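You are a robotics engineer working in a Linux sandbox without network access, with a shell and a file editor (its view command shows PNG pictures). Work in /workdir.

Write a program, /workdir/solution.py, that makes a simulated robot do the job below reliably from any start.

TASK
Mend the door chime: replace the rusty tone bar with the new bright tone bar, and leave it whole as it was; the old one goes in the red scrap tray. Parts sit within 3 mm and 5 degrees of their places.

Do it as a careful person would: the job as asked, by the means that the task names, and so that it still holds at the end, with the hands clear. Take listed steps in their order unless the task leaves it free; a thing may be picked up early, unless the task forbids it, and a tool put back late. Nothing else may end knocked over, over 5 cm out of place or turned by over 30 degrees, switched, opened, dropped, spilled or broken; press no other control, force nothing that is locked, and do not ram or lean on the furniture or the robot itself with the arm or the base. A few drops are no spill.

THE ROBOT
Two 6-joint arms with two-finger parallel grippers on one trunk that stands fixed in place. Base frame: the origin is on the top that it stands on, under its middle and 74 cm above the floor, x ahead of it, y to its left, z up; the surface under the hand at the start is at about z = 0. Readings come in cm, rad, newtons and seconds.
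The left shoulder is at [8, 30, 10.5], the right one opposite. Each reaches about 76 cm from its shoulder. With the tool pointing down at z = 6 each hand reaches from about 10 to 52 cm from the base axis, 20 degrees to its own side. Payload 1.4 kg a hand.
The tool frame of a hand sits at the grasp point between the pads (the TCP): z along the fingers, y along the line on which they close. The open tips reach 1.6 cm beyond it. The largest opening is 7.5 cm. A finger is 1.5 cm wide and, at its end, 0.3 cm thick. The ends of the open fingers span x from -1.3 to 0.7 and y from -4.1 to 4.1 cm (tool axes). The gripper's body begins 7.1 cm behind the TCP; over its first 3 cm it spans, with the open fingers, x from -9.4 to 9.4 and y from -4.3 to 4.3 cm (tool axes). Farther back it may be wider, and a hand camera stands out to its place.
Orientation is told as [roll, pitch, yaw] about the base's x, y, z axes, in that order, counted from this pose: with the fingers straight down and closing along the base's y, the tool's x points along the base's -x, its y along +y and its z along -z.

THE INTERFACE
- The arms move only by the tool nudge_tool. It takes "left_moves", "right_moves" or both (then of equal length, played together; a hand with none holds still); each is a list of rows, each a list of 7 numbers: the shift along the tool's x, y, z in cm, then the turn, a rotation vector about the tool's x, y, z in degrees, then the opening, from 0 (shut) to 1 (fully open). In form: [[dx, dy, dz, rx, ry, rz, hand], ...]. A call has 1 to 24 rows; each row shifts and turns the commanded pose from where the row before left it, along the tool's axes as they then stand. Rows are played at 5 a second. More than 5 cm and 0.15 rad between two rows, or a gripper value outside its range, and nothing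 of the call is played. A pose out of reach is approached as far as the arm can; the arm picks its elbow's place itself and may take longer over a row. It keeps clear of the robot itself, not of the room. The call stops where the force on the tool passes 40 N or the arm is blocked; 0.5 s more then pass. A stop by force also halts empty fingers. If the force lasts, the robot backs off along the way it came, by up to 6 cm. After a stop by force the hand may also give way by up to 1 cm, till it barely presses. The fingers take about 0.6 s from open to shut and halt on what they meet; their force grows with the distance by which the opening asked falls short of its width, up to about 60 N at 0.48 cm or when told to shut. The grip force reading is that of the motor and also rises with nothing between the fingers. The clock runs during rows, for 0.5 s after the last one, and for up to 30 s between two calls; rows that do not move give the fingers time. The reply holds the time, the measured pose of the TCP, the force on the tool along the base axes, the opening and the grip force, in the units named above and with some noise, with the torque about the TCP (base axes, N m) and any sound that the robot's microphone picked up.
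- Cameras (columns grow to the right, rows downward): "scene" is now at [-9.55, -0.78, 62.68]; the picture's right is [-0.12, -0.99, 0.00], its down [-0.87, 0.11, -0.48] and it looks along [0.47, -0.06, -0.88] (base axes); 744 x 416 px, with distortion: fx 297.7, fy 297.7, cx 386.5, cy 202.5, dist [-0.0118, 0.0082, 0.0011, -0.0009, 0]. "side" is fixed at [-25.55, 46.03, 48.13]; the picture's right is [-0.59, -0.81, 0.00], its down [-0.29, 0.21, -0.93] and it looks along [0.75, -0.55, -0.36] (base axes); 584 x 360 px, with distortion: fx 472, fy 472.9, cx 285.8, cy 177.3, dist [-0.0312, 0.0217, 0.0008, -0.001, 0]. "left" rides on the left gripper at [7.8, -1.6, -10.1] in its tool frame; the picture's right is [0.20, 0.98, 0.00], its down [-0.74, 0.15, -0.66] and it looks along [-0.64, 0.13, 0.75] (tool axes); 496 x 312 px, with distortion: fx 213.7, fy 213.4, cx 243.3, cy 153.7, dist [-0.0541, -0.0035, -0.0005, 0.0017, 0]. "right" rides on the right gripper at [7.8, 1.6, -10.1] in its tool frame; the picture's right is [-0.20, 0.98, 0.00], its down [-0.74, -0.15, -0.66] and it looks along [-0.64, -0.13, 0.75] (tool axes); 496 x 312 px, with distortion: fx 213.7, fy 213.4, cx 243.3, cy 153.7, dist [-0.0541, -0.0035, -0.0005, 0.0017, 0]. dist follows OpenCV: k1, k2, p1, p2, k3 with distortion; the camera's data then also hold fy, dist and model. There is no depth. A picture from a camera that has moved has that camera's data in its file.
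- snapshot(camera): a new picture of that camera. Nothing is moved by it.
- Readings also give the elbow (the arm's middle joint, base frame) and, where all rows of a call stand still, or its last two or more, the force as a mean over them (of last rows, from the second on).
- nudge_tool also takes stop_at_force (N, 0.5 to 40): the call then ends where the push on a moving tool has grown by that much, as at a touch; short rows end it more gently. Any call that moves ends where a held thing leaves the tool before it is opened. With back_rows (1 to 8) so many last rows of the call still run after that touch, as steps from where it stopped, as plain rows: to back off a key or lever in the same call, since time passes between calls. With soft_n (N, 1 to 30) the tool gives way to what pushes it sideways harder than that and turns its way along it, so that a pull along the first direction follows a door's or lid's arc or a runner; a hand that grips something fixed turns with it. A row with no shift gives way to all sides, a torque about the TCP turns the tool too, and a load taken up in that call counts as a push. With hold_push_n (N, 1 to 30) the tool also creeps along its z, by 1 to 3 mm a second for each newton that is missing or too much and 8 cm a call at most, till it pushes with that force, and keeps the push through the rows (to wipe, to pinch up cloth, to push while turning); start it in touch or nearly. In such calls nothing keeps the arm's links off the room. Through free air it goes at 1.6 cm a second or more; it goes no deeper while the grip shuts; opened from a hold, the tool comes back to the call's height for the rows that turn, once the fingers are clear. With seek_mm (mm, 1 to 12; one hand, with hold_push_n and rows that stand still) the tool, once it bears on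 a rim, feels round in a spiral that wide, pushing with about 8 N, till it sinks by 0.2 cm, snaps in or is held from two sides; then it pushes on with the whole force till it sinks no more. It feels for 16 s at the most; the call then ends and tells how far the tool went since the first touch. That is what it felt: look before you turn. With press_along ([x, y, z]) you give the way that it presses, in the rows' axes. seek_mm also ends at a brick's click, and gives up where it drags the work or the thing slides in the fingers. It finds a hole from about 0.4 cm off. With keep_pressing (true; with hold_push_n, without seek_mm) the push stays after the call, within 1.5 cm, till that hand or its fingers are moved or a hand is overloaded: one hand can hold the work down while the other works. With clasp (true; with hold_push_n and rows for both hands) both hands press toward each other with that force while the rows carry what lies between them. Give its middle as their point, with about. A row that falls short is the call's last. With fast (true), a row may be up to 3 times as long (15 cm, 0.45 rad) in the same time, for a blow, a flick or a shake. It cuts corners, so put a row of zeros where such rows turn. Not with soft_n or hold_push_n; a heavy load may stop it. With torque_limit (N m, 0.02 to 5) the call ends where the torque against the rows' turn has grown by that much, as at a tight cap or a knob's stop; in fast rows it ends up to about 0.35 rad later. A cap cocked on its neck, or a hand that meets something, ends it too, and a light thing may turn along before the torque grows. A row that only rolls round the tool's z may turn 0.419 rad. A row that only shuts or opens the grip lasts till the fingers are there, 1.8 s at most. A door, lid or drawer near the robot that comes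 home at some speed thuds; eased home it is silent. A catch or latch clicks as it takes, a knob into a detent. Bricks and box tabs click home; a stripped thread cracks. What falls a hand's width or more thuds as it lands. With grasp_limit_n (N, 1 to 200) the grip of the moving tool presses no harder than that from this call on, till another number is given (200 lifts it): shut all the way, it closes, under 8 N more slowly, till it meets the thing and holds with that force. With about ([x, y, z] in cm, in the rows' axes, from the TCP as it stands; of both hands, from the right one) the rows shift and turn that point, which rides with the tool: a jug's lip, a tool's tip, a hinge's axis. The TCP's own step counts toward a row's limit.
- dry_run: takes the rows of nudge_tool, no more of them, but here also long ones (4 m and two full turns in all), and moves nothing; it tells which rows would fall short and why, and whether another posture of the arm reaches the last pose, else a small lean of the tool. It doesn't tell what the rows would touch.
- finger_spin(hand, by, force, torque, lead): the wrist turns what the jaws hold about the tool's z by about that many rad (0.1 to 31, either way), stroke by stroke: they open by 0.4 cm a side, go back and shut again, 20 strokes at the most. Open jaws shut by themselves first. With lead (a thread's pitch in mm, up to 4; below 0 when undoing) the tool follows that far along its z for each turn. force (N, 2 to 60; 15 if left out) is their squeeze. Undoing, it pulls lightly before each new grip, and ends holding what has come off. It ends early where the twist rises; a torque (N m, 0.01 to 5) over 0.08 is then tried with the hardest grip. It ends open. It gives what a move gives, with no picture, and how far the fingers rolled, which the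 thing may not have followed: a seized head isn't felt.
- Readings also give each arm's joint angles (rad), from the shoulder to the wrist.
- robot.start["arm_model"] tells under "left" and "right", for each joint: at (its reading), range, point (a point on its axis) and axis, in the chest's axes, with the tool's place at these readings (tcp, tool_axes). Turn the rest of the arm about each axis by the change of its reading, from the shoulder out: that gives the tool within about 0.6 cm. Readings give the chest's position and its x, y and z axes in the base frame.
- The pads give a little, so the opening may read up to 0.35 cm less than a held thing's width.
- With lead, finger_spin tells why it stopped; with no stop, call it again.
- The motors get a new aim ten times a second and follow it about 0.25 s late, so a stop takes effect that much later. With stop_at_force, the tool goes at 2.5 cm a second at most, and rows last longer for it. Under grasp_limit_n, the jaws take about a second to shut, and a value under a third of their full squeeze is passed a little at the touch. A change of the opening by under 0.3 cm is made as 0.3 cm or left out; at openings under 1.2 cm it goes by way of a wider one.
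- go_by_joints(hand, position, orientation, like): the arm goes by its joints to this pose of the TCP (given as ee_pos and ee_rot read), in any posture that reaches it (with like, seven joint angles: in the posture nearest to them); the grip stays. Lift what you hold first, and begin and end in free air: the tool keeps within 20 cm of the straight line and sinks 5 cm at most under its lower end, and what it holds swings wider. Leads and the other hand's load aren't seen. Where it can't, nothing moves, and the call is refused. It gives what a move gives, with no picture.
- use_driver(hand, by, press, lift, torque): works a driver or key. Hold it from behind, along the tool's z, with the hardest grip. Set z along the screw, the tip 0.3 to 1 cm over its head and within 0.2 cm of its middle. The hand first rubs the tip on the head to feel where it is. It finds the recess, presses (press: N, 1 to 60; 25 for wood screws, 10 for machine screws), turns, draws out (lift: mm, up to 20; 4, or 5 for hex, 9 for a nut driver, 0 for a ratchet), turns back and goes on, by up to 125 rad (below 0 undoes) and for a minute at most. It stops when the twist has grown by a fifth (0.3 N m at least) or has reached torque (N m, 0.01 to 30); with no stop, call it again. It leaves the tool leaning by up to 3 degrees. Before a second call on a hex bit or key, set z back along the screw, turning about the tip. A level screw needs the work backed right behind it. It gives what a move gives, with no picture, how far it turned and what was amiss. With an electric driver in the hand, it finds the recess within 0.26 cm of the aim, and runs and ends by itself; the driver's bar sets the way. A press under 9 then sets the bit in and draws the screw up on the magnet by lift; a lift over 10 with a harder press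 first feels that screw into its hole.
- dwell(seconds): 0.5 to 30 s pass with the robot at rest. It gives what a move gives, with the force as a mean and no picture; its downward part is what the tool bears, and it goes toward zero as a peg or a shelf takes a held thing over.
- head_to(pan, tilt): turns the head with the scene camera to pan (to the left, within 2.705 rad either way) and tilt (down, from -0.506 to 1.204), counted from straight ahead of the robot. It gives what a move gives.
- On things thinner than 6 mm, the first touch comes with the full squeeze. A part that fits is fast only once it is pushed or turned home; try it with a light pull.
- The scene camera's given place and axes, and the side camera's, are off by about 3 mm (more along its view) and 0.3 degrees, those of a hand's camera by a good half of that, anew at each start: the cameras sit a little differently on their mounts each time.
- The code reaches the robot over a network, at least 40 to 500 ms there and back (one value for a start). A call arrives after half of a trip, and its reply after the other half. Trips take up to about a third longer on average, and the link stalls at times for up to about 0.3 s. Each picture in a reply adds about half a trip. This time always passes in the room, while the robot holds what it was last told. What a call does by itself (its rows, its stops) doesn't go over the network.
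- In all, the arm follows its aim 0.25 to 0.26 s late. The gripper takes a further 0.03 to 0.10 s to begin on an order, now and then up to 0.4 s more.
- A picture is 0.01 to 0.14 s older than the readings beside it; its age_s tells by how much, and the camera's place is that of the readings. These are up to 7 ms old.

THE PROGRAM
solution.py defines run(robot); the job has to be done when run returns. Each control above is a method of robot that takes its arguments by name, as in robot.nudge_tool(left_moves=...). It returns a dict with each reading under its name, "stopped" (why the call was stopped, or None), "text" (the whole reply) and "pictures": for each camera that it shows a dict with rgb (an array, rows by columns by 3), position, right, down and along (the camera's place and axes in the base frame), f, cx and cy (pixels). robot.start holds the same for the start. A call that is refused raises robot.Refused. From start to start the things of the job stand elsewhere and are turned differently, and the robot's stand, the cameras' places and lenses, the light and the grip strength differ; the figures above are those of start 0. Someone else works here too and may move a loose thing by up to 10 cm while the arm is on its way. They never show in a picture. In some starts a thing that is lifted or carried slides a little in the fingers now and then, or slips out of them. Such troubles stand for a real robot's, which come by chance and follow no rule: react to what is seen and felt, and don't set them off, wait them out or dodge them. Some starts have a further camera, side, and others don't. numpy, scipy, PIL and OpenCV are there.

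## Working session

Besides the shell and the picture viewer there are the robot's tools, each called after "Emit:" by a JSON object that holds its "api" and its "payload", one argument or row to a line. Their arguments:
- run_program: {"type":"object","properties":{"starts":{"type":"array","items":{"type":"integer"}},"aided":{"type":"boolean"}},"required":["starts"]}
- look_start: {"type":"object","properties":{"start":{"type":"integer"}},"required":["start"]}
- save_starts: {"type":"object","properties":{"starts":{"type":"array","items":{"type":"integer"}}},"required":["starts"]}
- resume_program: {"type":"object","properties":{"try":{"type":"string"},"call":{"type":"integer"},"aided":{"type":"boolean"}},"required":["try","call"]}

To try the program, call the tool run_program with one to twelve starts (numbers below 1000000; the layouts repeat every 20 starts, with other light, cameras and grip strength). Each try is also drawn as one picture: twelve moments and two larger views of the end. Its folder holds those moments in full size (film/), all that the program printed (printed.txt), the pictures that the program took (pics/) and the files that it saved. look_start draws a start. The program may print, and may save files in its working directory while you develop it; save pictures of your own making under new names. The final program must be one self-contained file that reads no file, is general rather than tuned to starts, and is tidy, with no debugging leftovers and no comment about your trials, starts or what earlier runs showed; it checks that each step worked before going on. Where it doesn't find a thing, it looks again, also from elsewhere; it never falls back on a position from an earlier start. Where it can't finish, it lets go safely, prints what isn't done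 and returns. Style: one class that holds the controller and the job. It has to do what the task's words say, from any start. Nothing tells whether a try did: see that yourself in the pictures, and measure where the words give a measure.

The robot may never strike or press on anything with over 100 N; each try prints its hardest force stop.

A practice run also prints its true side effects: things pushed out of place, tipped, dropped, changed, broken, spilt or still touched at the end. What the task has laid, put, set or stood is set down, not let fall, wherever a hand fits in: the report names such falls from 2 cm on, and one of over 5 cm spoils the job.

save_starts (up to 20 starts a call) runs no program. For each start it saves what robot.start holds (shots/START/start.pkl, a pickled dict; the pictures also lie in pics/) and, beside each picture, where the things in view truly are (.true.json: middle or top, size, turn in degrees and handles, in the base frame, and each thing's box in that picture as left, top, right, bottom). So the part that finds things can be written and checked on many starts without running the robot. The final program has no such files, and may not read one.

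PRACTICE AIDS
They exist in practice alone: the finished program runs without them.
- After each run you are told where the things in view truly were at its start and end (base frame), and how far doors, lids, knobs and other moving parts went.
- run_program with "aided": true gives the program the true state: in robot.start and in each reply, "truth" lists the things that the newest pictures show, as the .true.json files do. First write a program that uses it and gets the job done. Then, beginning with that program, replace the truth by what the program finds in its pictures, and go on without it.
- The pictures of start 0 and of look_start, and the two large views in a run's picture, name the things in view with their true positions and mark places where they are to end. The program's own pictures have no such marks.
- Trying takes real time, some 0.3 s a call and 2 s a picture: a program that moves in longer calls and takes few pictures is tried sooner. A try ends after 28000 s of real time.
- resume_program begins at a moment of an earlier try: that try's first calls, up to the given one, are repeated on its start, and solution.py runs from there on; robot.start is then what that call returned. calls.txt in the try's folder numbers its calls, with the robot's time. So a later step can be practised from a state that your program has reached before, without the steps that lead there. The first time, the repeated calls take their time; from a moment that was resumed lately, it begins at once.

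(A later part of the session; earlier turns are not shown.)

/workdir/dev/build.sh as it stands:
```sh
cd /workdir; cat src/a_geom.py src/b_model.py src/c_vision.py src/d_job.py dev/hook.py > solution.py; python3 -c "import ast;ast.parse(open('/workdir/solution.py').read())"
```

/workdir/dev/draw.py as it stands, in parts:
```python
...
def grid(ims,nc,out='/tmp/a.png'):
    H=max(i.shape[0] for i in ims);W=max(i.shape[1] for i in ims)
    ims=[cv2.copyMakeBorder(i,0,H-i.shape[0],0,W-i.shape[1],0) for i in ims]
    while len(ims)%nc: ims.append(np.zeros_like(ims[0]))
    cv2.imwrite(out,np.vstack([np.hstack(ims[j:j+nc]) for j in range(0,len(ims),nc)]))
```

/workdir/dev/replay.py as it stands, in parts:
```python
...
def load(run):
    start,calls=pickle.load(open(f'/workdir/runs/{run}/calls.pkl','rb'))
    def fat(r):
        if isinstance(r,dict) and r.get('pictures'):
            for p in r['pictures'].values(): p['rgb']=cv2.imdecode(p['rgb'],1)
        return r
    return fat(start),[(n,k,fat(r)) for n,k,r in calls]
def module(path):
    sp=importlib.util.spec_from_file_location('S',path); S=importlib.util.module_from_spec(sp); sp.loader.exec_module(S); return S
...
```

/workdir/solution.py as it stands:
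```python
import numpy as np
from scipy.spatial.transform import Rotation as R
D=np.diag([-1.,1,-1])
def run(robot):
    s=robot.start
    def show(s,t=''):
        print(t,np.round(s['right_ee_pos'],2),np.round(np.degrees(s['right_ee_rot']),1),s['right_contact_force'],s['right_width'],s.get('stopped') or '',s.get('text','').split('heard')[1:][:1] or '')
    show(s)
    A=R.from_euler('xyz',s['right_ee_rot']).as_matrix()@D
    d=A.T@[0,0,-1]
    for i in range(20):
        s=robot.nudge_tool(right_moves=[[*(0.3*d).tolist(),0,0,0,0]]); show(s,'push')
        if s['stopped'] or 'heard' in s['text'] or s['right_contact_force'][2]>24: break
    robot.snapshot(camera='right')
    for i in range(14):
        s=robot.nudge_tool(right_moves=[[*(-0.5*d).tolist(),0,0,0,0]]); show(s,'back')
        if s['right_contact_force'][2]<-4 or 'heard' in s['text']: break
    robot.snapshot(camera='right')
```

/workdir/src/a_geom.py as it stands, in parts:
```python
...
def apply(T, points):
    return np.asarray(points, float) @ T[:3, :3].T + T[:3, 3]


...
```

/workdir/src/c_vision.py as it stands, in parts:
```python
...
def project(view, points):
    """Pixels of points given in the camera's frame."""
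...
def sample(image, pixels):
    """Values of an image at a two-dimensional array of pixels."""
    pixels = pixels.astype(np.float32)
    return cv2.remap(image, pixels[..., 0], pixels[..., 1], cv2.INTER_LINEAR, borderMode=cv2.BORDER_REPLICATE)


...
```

Emit:
{"api": "resume_program", "payload": {
  "try": "005_start0",
  "call": 38
}}

```text
start 0: the program ran to its end; ended at 59 s after 19 calls; force stops 0; side effects: dc keeper3 is still touched; picture: runs/008_start0/film.png
truly, at the start (base frame, cm): bright tone bar middle [36.9, -38.5, 2.2], turned -90.0 degrees; chime cover middle [39.4, -13.0, 4.8], turned -90.0 degrees; red scrap tray top [37.4, 13.0, 1.5], turned -90.0 degrees; chime test plate middle [39.4, -13.0, 3.1], turned -90.0 degrees; red scrap tray middle [37.4, 13.0, 2.7], turned -90.0 degrees; chime repair board middle [43.4, -13.0, 1.0], turned -90.0 degrees; door chime leaflet middle [67.9, -13.4, 13.3], turned -88.0 degrees; orange crew t-shirt middle [49.1, -61.1, 4.6], its own corners (two of the hem, then the upper outer ends) [[53.4, -51.3, 0.2], [51.5, -54.5, 0.2], [45.1, -51.5, 3.1], [46.5, -51.6, 0.4]], the middle of its top edge [47.0, -67.0, 7.9], 12% lying open
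truly, at the end (base frame, cm): brass tone bar middle [43.4, -13.0, 3.8], turned -90.0 degrees; bright tone bar middle [36.9, -38.5, 2.2], turned -90.0 degrees; rubber keeper middle [43.4, -9.0, 4.7], turned -90.0 degrees; rubber keeper middle [43.4, -17.0, 4.7], turned -90.0 degrees; rubber keeper middle [35.4, -9.0, 4.7], turned -90.0 degrees; rubber keeper middle [35.4, -17.0, 4.7], turned -90.0 degrees; chime cover middle [21.6, -6.1, 2.8], turned -90.0 degrees; rusty tone bar middle [35.4, -13.0, 3.8], turned -90.0 degrees; red scrap tray top [37.4, 13.0, 1.5], turned -90.0 degrees; chime test plate middle [39.4, -13.0, 3.1], turned -90.0 degrees; chime repair board middle [43.4, -13.0, 1.0], turned -90.0 degrees; red scrap tray middle [37.4, 13.0, 2.7], turned -90.0 degrees; door chime leaflet middle [67.9, -13.4, 13.3], turned -88.0 degrees
 [ 35.72 -16.71   6.89] [-1.6 -8.1 92.8] [-0.1, -0.3, -0.8] 1.48  [': pop']
push [ 35.77 -16.66   6.92] [-1.7 -8.1 92.8] [0.9, 0.3, 0.2] 1.48  
push [ 35.8  -16.69   6.7 ] [-1.8 -8.2 92.8] [1.0, 0.0, 0.3] 1.48  
push [ 35.72 -16.7    6.37] [-1.8 -8.2 92.8] [-0.2, 0.6, 0.8] 1.48  
push [ 35.79 -16.66   6.25] [-2.  -8.2 92.8] [-0.3, 0.7, 0.5] 1.48  
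push [ 35.76 -16.64   6.1 ] [-2.1 -8.2 92.8] [-0.1, -0.9, 4.0] 1.48  
push [ 35.76 -16.63   6.09] [-2.1 -8.3 92.8] [0.4, -1.4, 5.4] 1.48  
push [ 35.76 -16.62   6.06] [-2.2 -8.3 92.7] [-0.4, 0.1, 7.8] 1.48  
push [ 35.75 -16.63   6.06] [-2.6 -8.4 92.8] [-0.1, -0.3, 8.0] 1.48  
push [ 35.75 -16.66   6.02] [-2.8 -8.5 92.7] [-2.2, -1.5, 8.9] 1.48  
push [ 35.75 -16.64   5.99] [-2.9 -8.5 92.7] [-0.6, -0.7, 11.4] 1.48  
push [ 35.71 -16.69   5.92] [-3.  -8.6 92.7] [-1.0, 0.7, 13.2] 1.48  [': snap']
back [ 35.72 -16.72   5.95] [-3.1 -8.6 92.7] [0.0, -1.0, 6.4] 1.48  
back [ 35.72 -16.71   5.97] [-3.  -8.6 92.7] [-1.8, -0.6, 3.3] 1.48  
back [ 35.76 -16.74   5.98] [-2.8 -8.5 92.7] [-2.1, -1.7, 1.8] 1.48  
back [ 35.74 -16.73   6.  ] [-2.7 -8.4 92.7] [-0.5, -1.3, -1.7] 1.48  
back [ 35.73 -16.74   6.02] [-2.3 -8.2 92.7] [-2.4, -1.7, -3.2] 1.48  
back [ 35.69 -16.75   6.04] [-1.8 -8.  92.7] [-0.1, 0.0, -6.6] 1.48
```

```bash
cd /workdir && sh dev/build.sh && cat > dev/z3.py <<'E'
import sys,pickle; sys.path.insert(0,'/workdir/dev')
from replay import *
from types import SimpleNamespace as R
S=module('/workdir/solution.py')
keep,C=pickle.load(open('/tmp/keep005.pkl','rb'))
ims=[]
for n in (26,48,77,190):
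    v=R(**keep[n][0]); T=np.linalg.inv(v.camera)@C
    k=25; x,y=np.meshgrid(np.arange(-9*k,9*k)/k,-np.arange(-15*k,15*k)/k)
    im=S.sample(v.rgb,S.project(v,S.apply(T,np.stack([x,y,2.5+0*x],-1))))[...,::-1].clip(0,255).astype('u1').copy()
    for i in range(-8,9,2):
        for j in range(-14,15,2): cv2.circle(im,((i+9)*k,(15-j)*k),2 if i and j else 3,(0,0,255),-1)
    ims.append(im)
grid(ims,4)
E
python3 dev/z3.py
```

```text
(no output)
```

View /tmp/a.png

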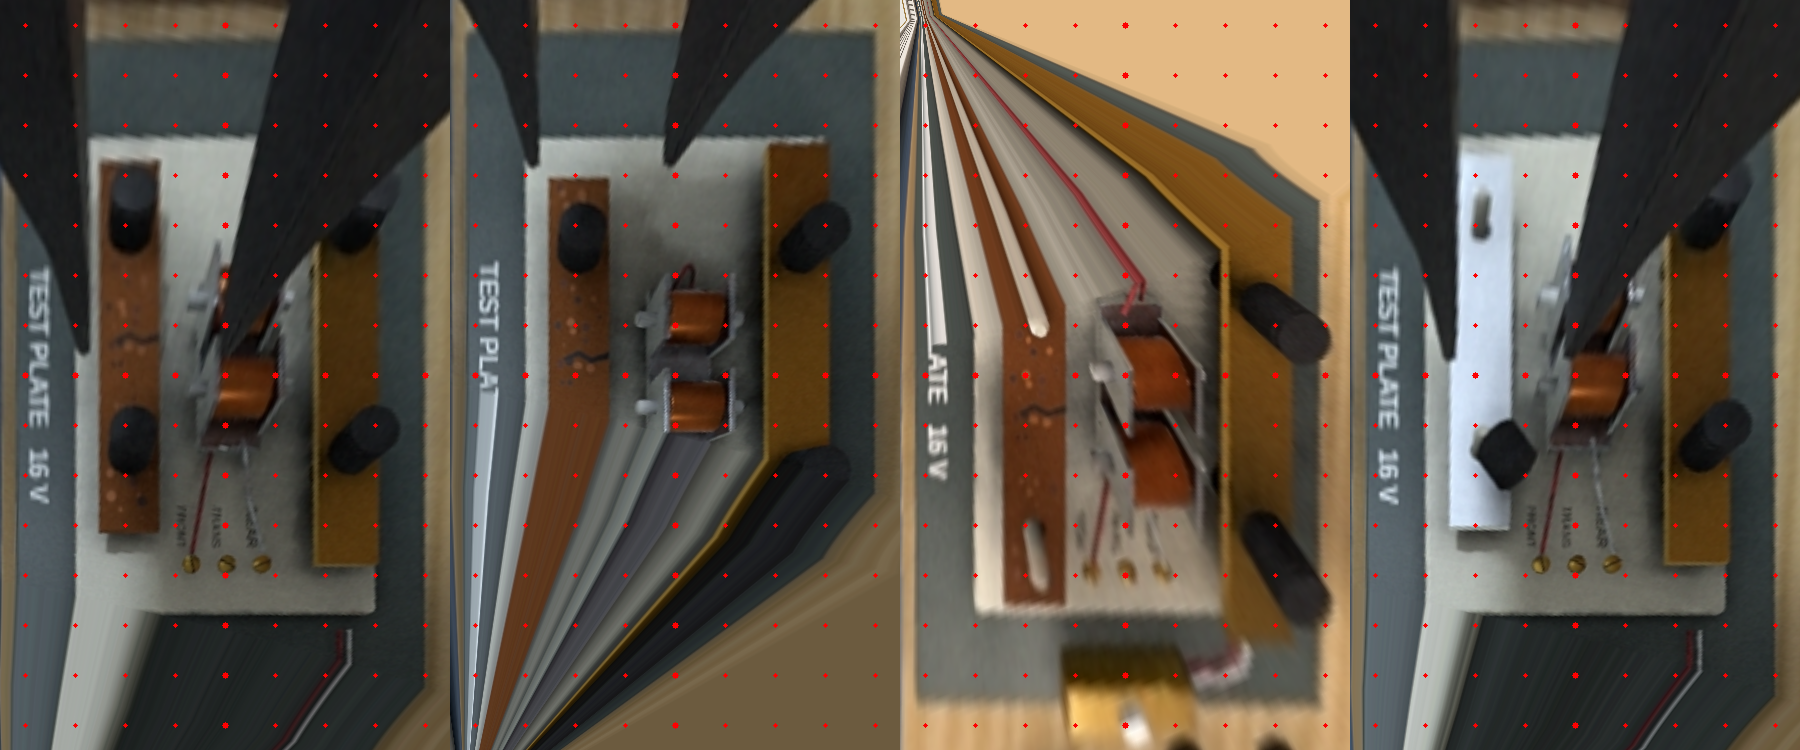

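```bash
cd /workdir && SC=1.25 NC=3 python3 dev/replay.py 005_start0 75 107 118 123 134 145 96 98 102
```

```text
(no output)
```

View /tmp/a.png

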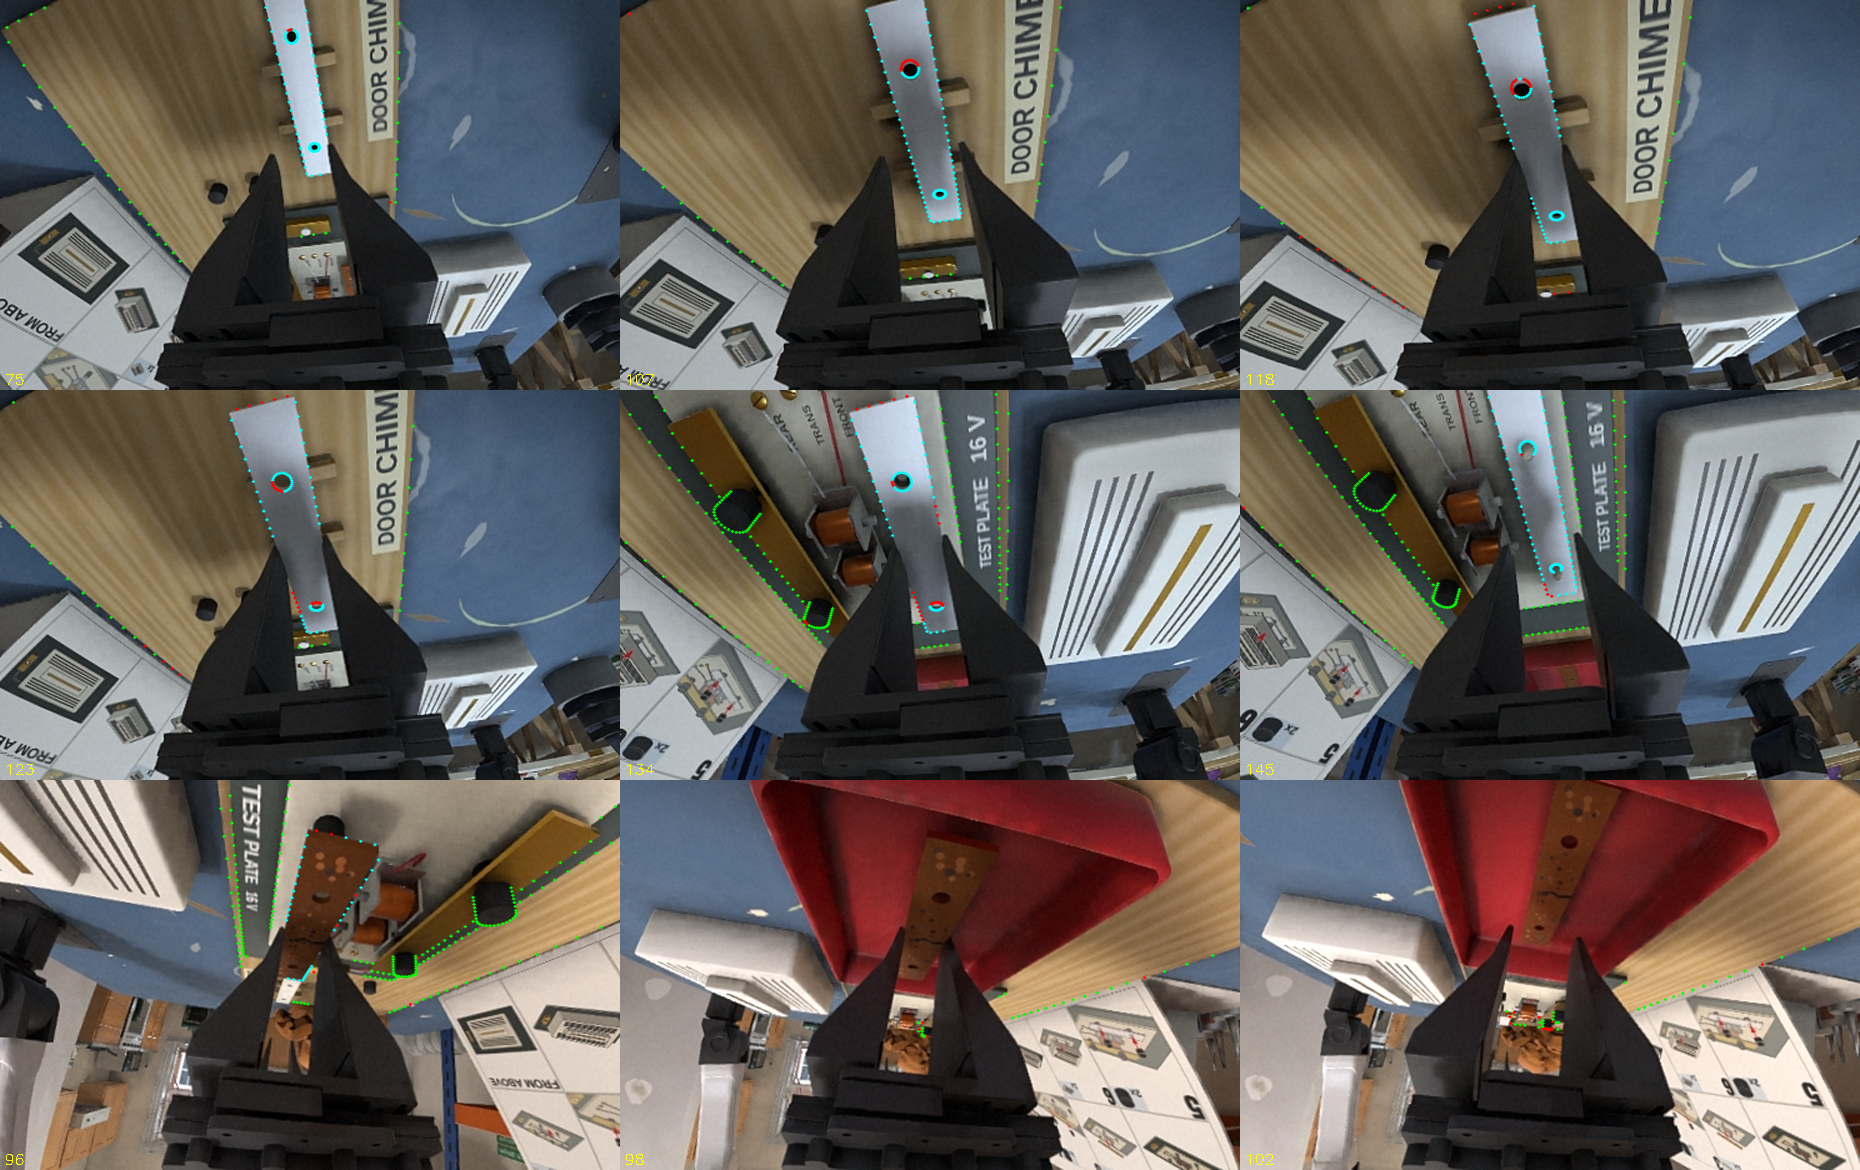

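```bash
cd /workdir && python3 - <<'E'
import json
d=json.load(open('/workdir/shots/0/pics/000_scene.true.json')) if __import__('os').path.exists('/workdir/shots/0/pics/000_scene.true.json') else None
print(d if d else __import__('glob').glob('/workdir/shots/0/*/*'))
E
SC=4 NC=4 CROP=175,0,285,205 python3 dev/replay.py 005_start0 107 118 123 134
```

```text
{'time_s': 0.0, 'things': [{'name': 'bright tone bar', 'centre': [36.9, -38.5, 2.2], 'size': [13.5, 2.2, 0.3], 'yaw': -90.0, 'tilt': 0, 'foot_top_z': [2.0, 2.3], 'box': [483, 136, 536, 148]}, {'name': 'chime cover', 'centre': [39.4, -13.0, 4.8], 'size': [20.0, 13.0, 5.6], 'yaw': -90.0, 'tilt': 0, 'foot_top_z': [2.0, 7.6], 'box': [370, 110, 458, 168]}, {'name': 'red scrap tray', 'top': [37.4, 13.0, 1.5], 'size': [16.2, 10.2], 'yaw': -90.0}, {'name': 'chime test plate', 'centre': [39.4, -13.0, 3.1], 'size': [29.0, 17.0, 3.8], 'yaw': -90.0, 'tilt': 0, 'foot_top_z': [1.2, 5.0], 'box': [353, 115, 474, 178]}, {'name': 'red scrap tray', 'centre': [37.4, 13.0, 2.7], 'size': [17.0, 11.0, 3.0], 'yaw': -90.0, 'tilt': 0, 'foot_top_z': [1.2, 4.2], 'box': [272, 134, 345, 182]}, {'name': 'chime repair board', 'centre': [43.4, -13.0, 1.0], 'size': [70.0, 26.5, 2.0], 'yaw': -90.0, 'tilt': 0, 'foot_top_z': [0.0, 2.0], 'box': [273, 90, 536, 192]}, {'name': 'door chime leaflet', 'centre': [67.9, -13.4, 13.3], 'size': [42.0, 19.3, 26.5], 'yaw': -88.0, 'tilt': 0, 'foot_top_z': [0.0, 26.5], 'box': [311, -11, 480, 105]}, {'name': 'orange crew t-shirt', 'centre': [49.1, -61.1, 4.6], 'corners': [[59.3, -51.6, 1.5], [39.6, -53.1, 0.5], [37.4, -65.7, 1.0], [57.8, -69.8, 6.8]], 'top_z': 14.1, 'own_corners': [[53.4, -51.3, 0.2], [51.5, -54.5, 0.2], [45.1, -51.5, 3.1], [46.5, -51.6, 0.4]], 'lies_open': 0.12, 'neck': [47.0, -67.0, 7.9], 'box': [527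, 56, 626, 138]}]}
```

View /tmp/a.png

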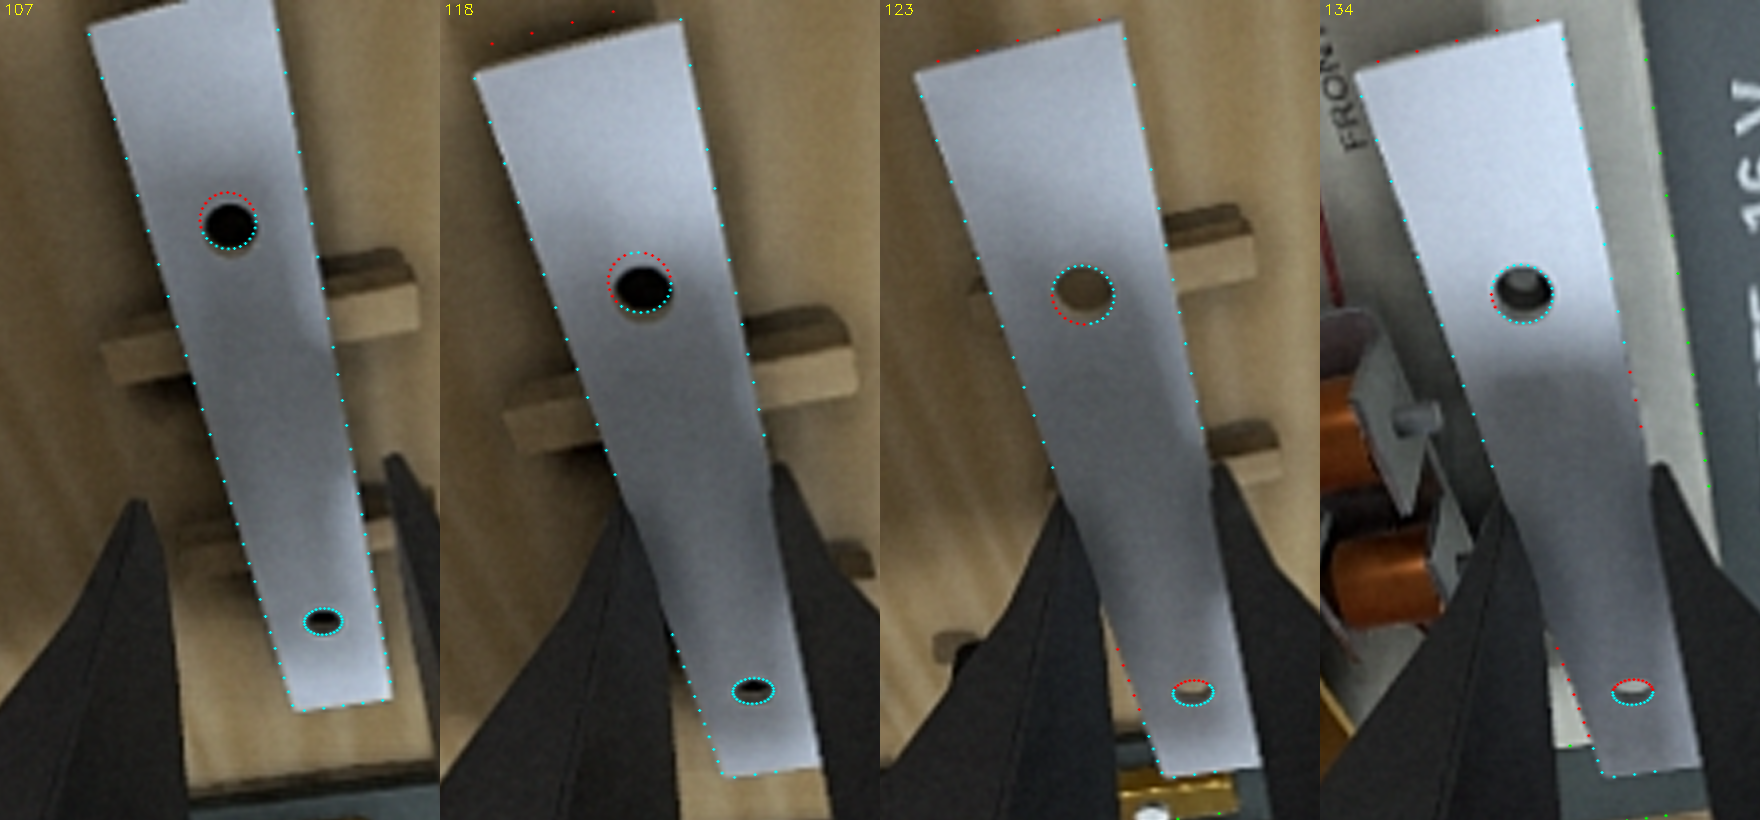

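```bash
cd /workdir && SC=4 RAW=1 NC=5 CROP=200,85,290,175 python3 dev/replay.py 005_start0 42 158 160 164 166 168 204 209 211 213; python3 - <<'E'
import sys; sys.path.insert(0,'/workdir/dev')
from replay import *
s,c=load('005_start0')
for i in list(range(157,168))+list(range(202,213)):
    n,k,r=c[i]
    if n!='snapshot': print(i+1,r['t'],r['right_width'],r['right_finger_force'],len(k['right_moves']))
E
```

```text
159 172.0 1.12 60.1 1
161 173.6 1.12 59.9 3
162 174.9 1.12 60.1 3
163 176.2 1.12 60.1 3
165 179.8 1.33 61.0 13
167 181.3 1.48 60.6 2
203 214.5 1.12 60.1 1
205 215.9 1.12 60.0 2
206 217.2 1.12 60.4 3
207 218.5 1.12 59.9 3
208 219.5 1.12 59.6 2
210 224.4 1.37 60.9 19
212 225.8 1.48 59.7 2
```

View /tmp/a.png

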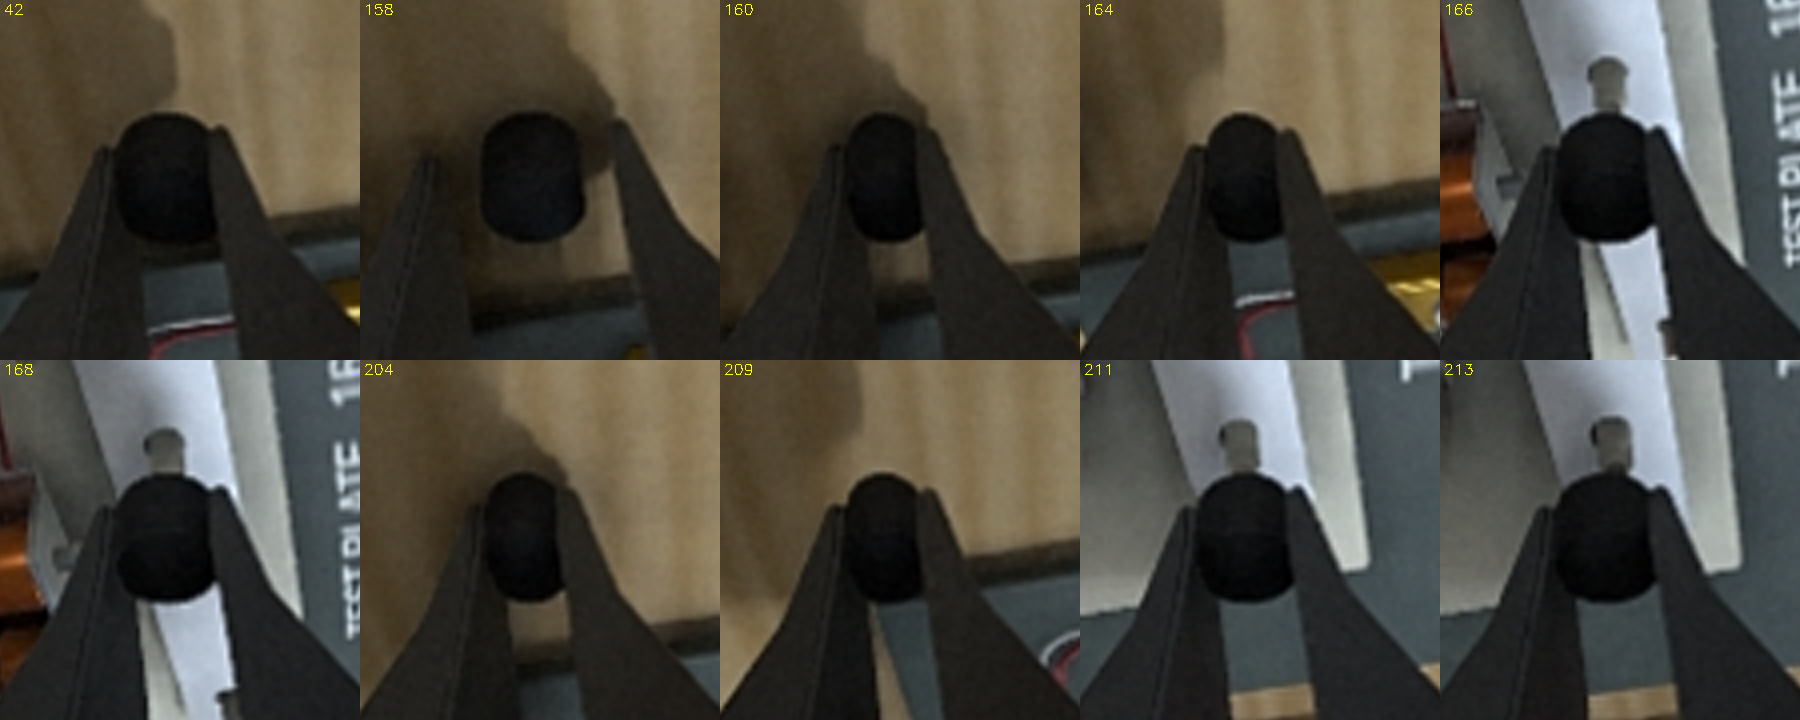

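```bash
cd /workdir && python3 - <<'E'
import sys,pickle; sys.path.insert(0,'/workdir/dev')
from replay import *
from types import SimpleNamespace as R
s,c=load('005_start0')
r=c[14][2]; print({k:v for k,v in r.items() if k not in('text',) and 'left' not in k}); print(r['text'][-120:])
print(s['arm_model']['right']['range'])
S=module('/workdir/solution.py')
keep,C=pickle.load(open('/tmp/keep005.pkl','rb'))
ims=[]
for n in (75,46,147):
    v=R(**keep[n][0]); T=np.linalg.inv(v.camera)@C
    k=20; x,y=np.meshgrid(np.arange(-12*k,12*k)/k,-np.arange(8*k,38*k)/k)
    im=S.sample(v.rgb,S.project(v,S.apply(T,np.stack([x,y,1.2+0*x],-1))))[...,::-1].clip(0,255).astype('u1').copy()
    for i in range(-10,11,2):
        for j in range(10,38,2): cv2.circle(im,((i+12)*k,(j-8)*k),2 if i and j%10 else 3,(0,0,255),-1)
    ims.append(im)
grid(ims,3)
E
```

```text
{'stopped': None, 't': 16.6, 'right_ee_pos': [39.63, -12.66, 8.92], 'right_ee_rot': [-0.028, -0.136, 1.619], 'right_contact_force': [-0.4, -0.4, -2.4], 'right_torque': [-0.01, 0.01, 0.02], 'right_width': 3.53, 'right_finger_force': 60.5, 'right_joint angles': [0.531, 0.41, 0.0, 1.456, 1.189, 1.464, -1.082], 'right_elbow': [16.78, -23.71, 34.71], "right joints allow a turn about the tool's z of": [3.316, -0.873], 'chest position': [-0.01, -0.01, 10.49], 'chest axes': [[1.0, 0.0, 0.0], [0.0, 1.0, 0.0], [0.0, 0.0, 1.0]], 'head pan, tilt': [-0.12, 1.073], 'heard': 'pop', 'pictures': {}}
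 -0.01, 10.49]
chest axes: [[1.0, 0.0, 0.0], [0.0, 1.0, 0.0], [0.0, 0.0, 1.0]]
head pan, tilt: [-0.12, 1.073]
heard: pop
[[-2.58309, 3.01942], [-1.53589, 2.05949], [0.0, 0.0], [0.03491, 3.05433], [-1.53589, 1.53589], [0.03491, 3.10669], [-2.05949, 2.05949]]
```

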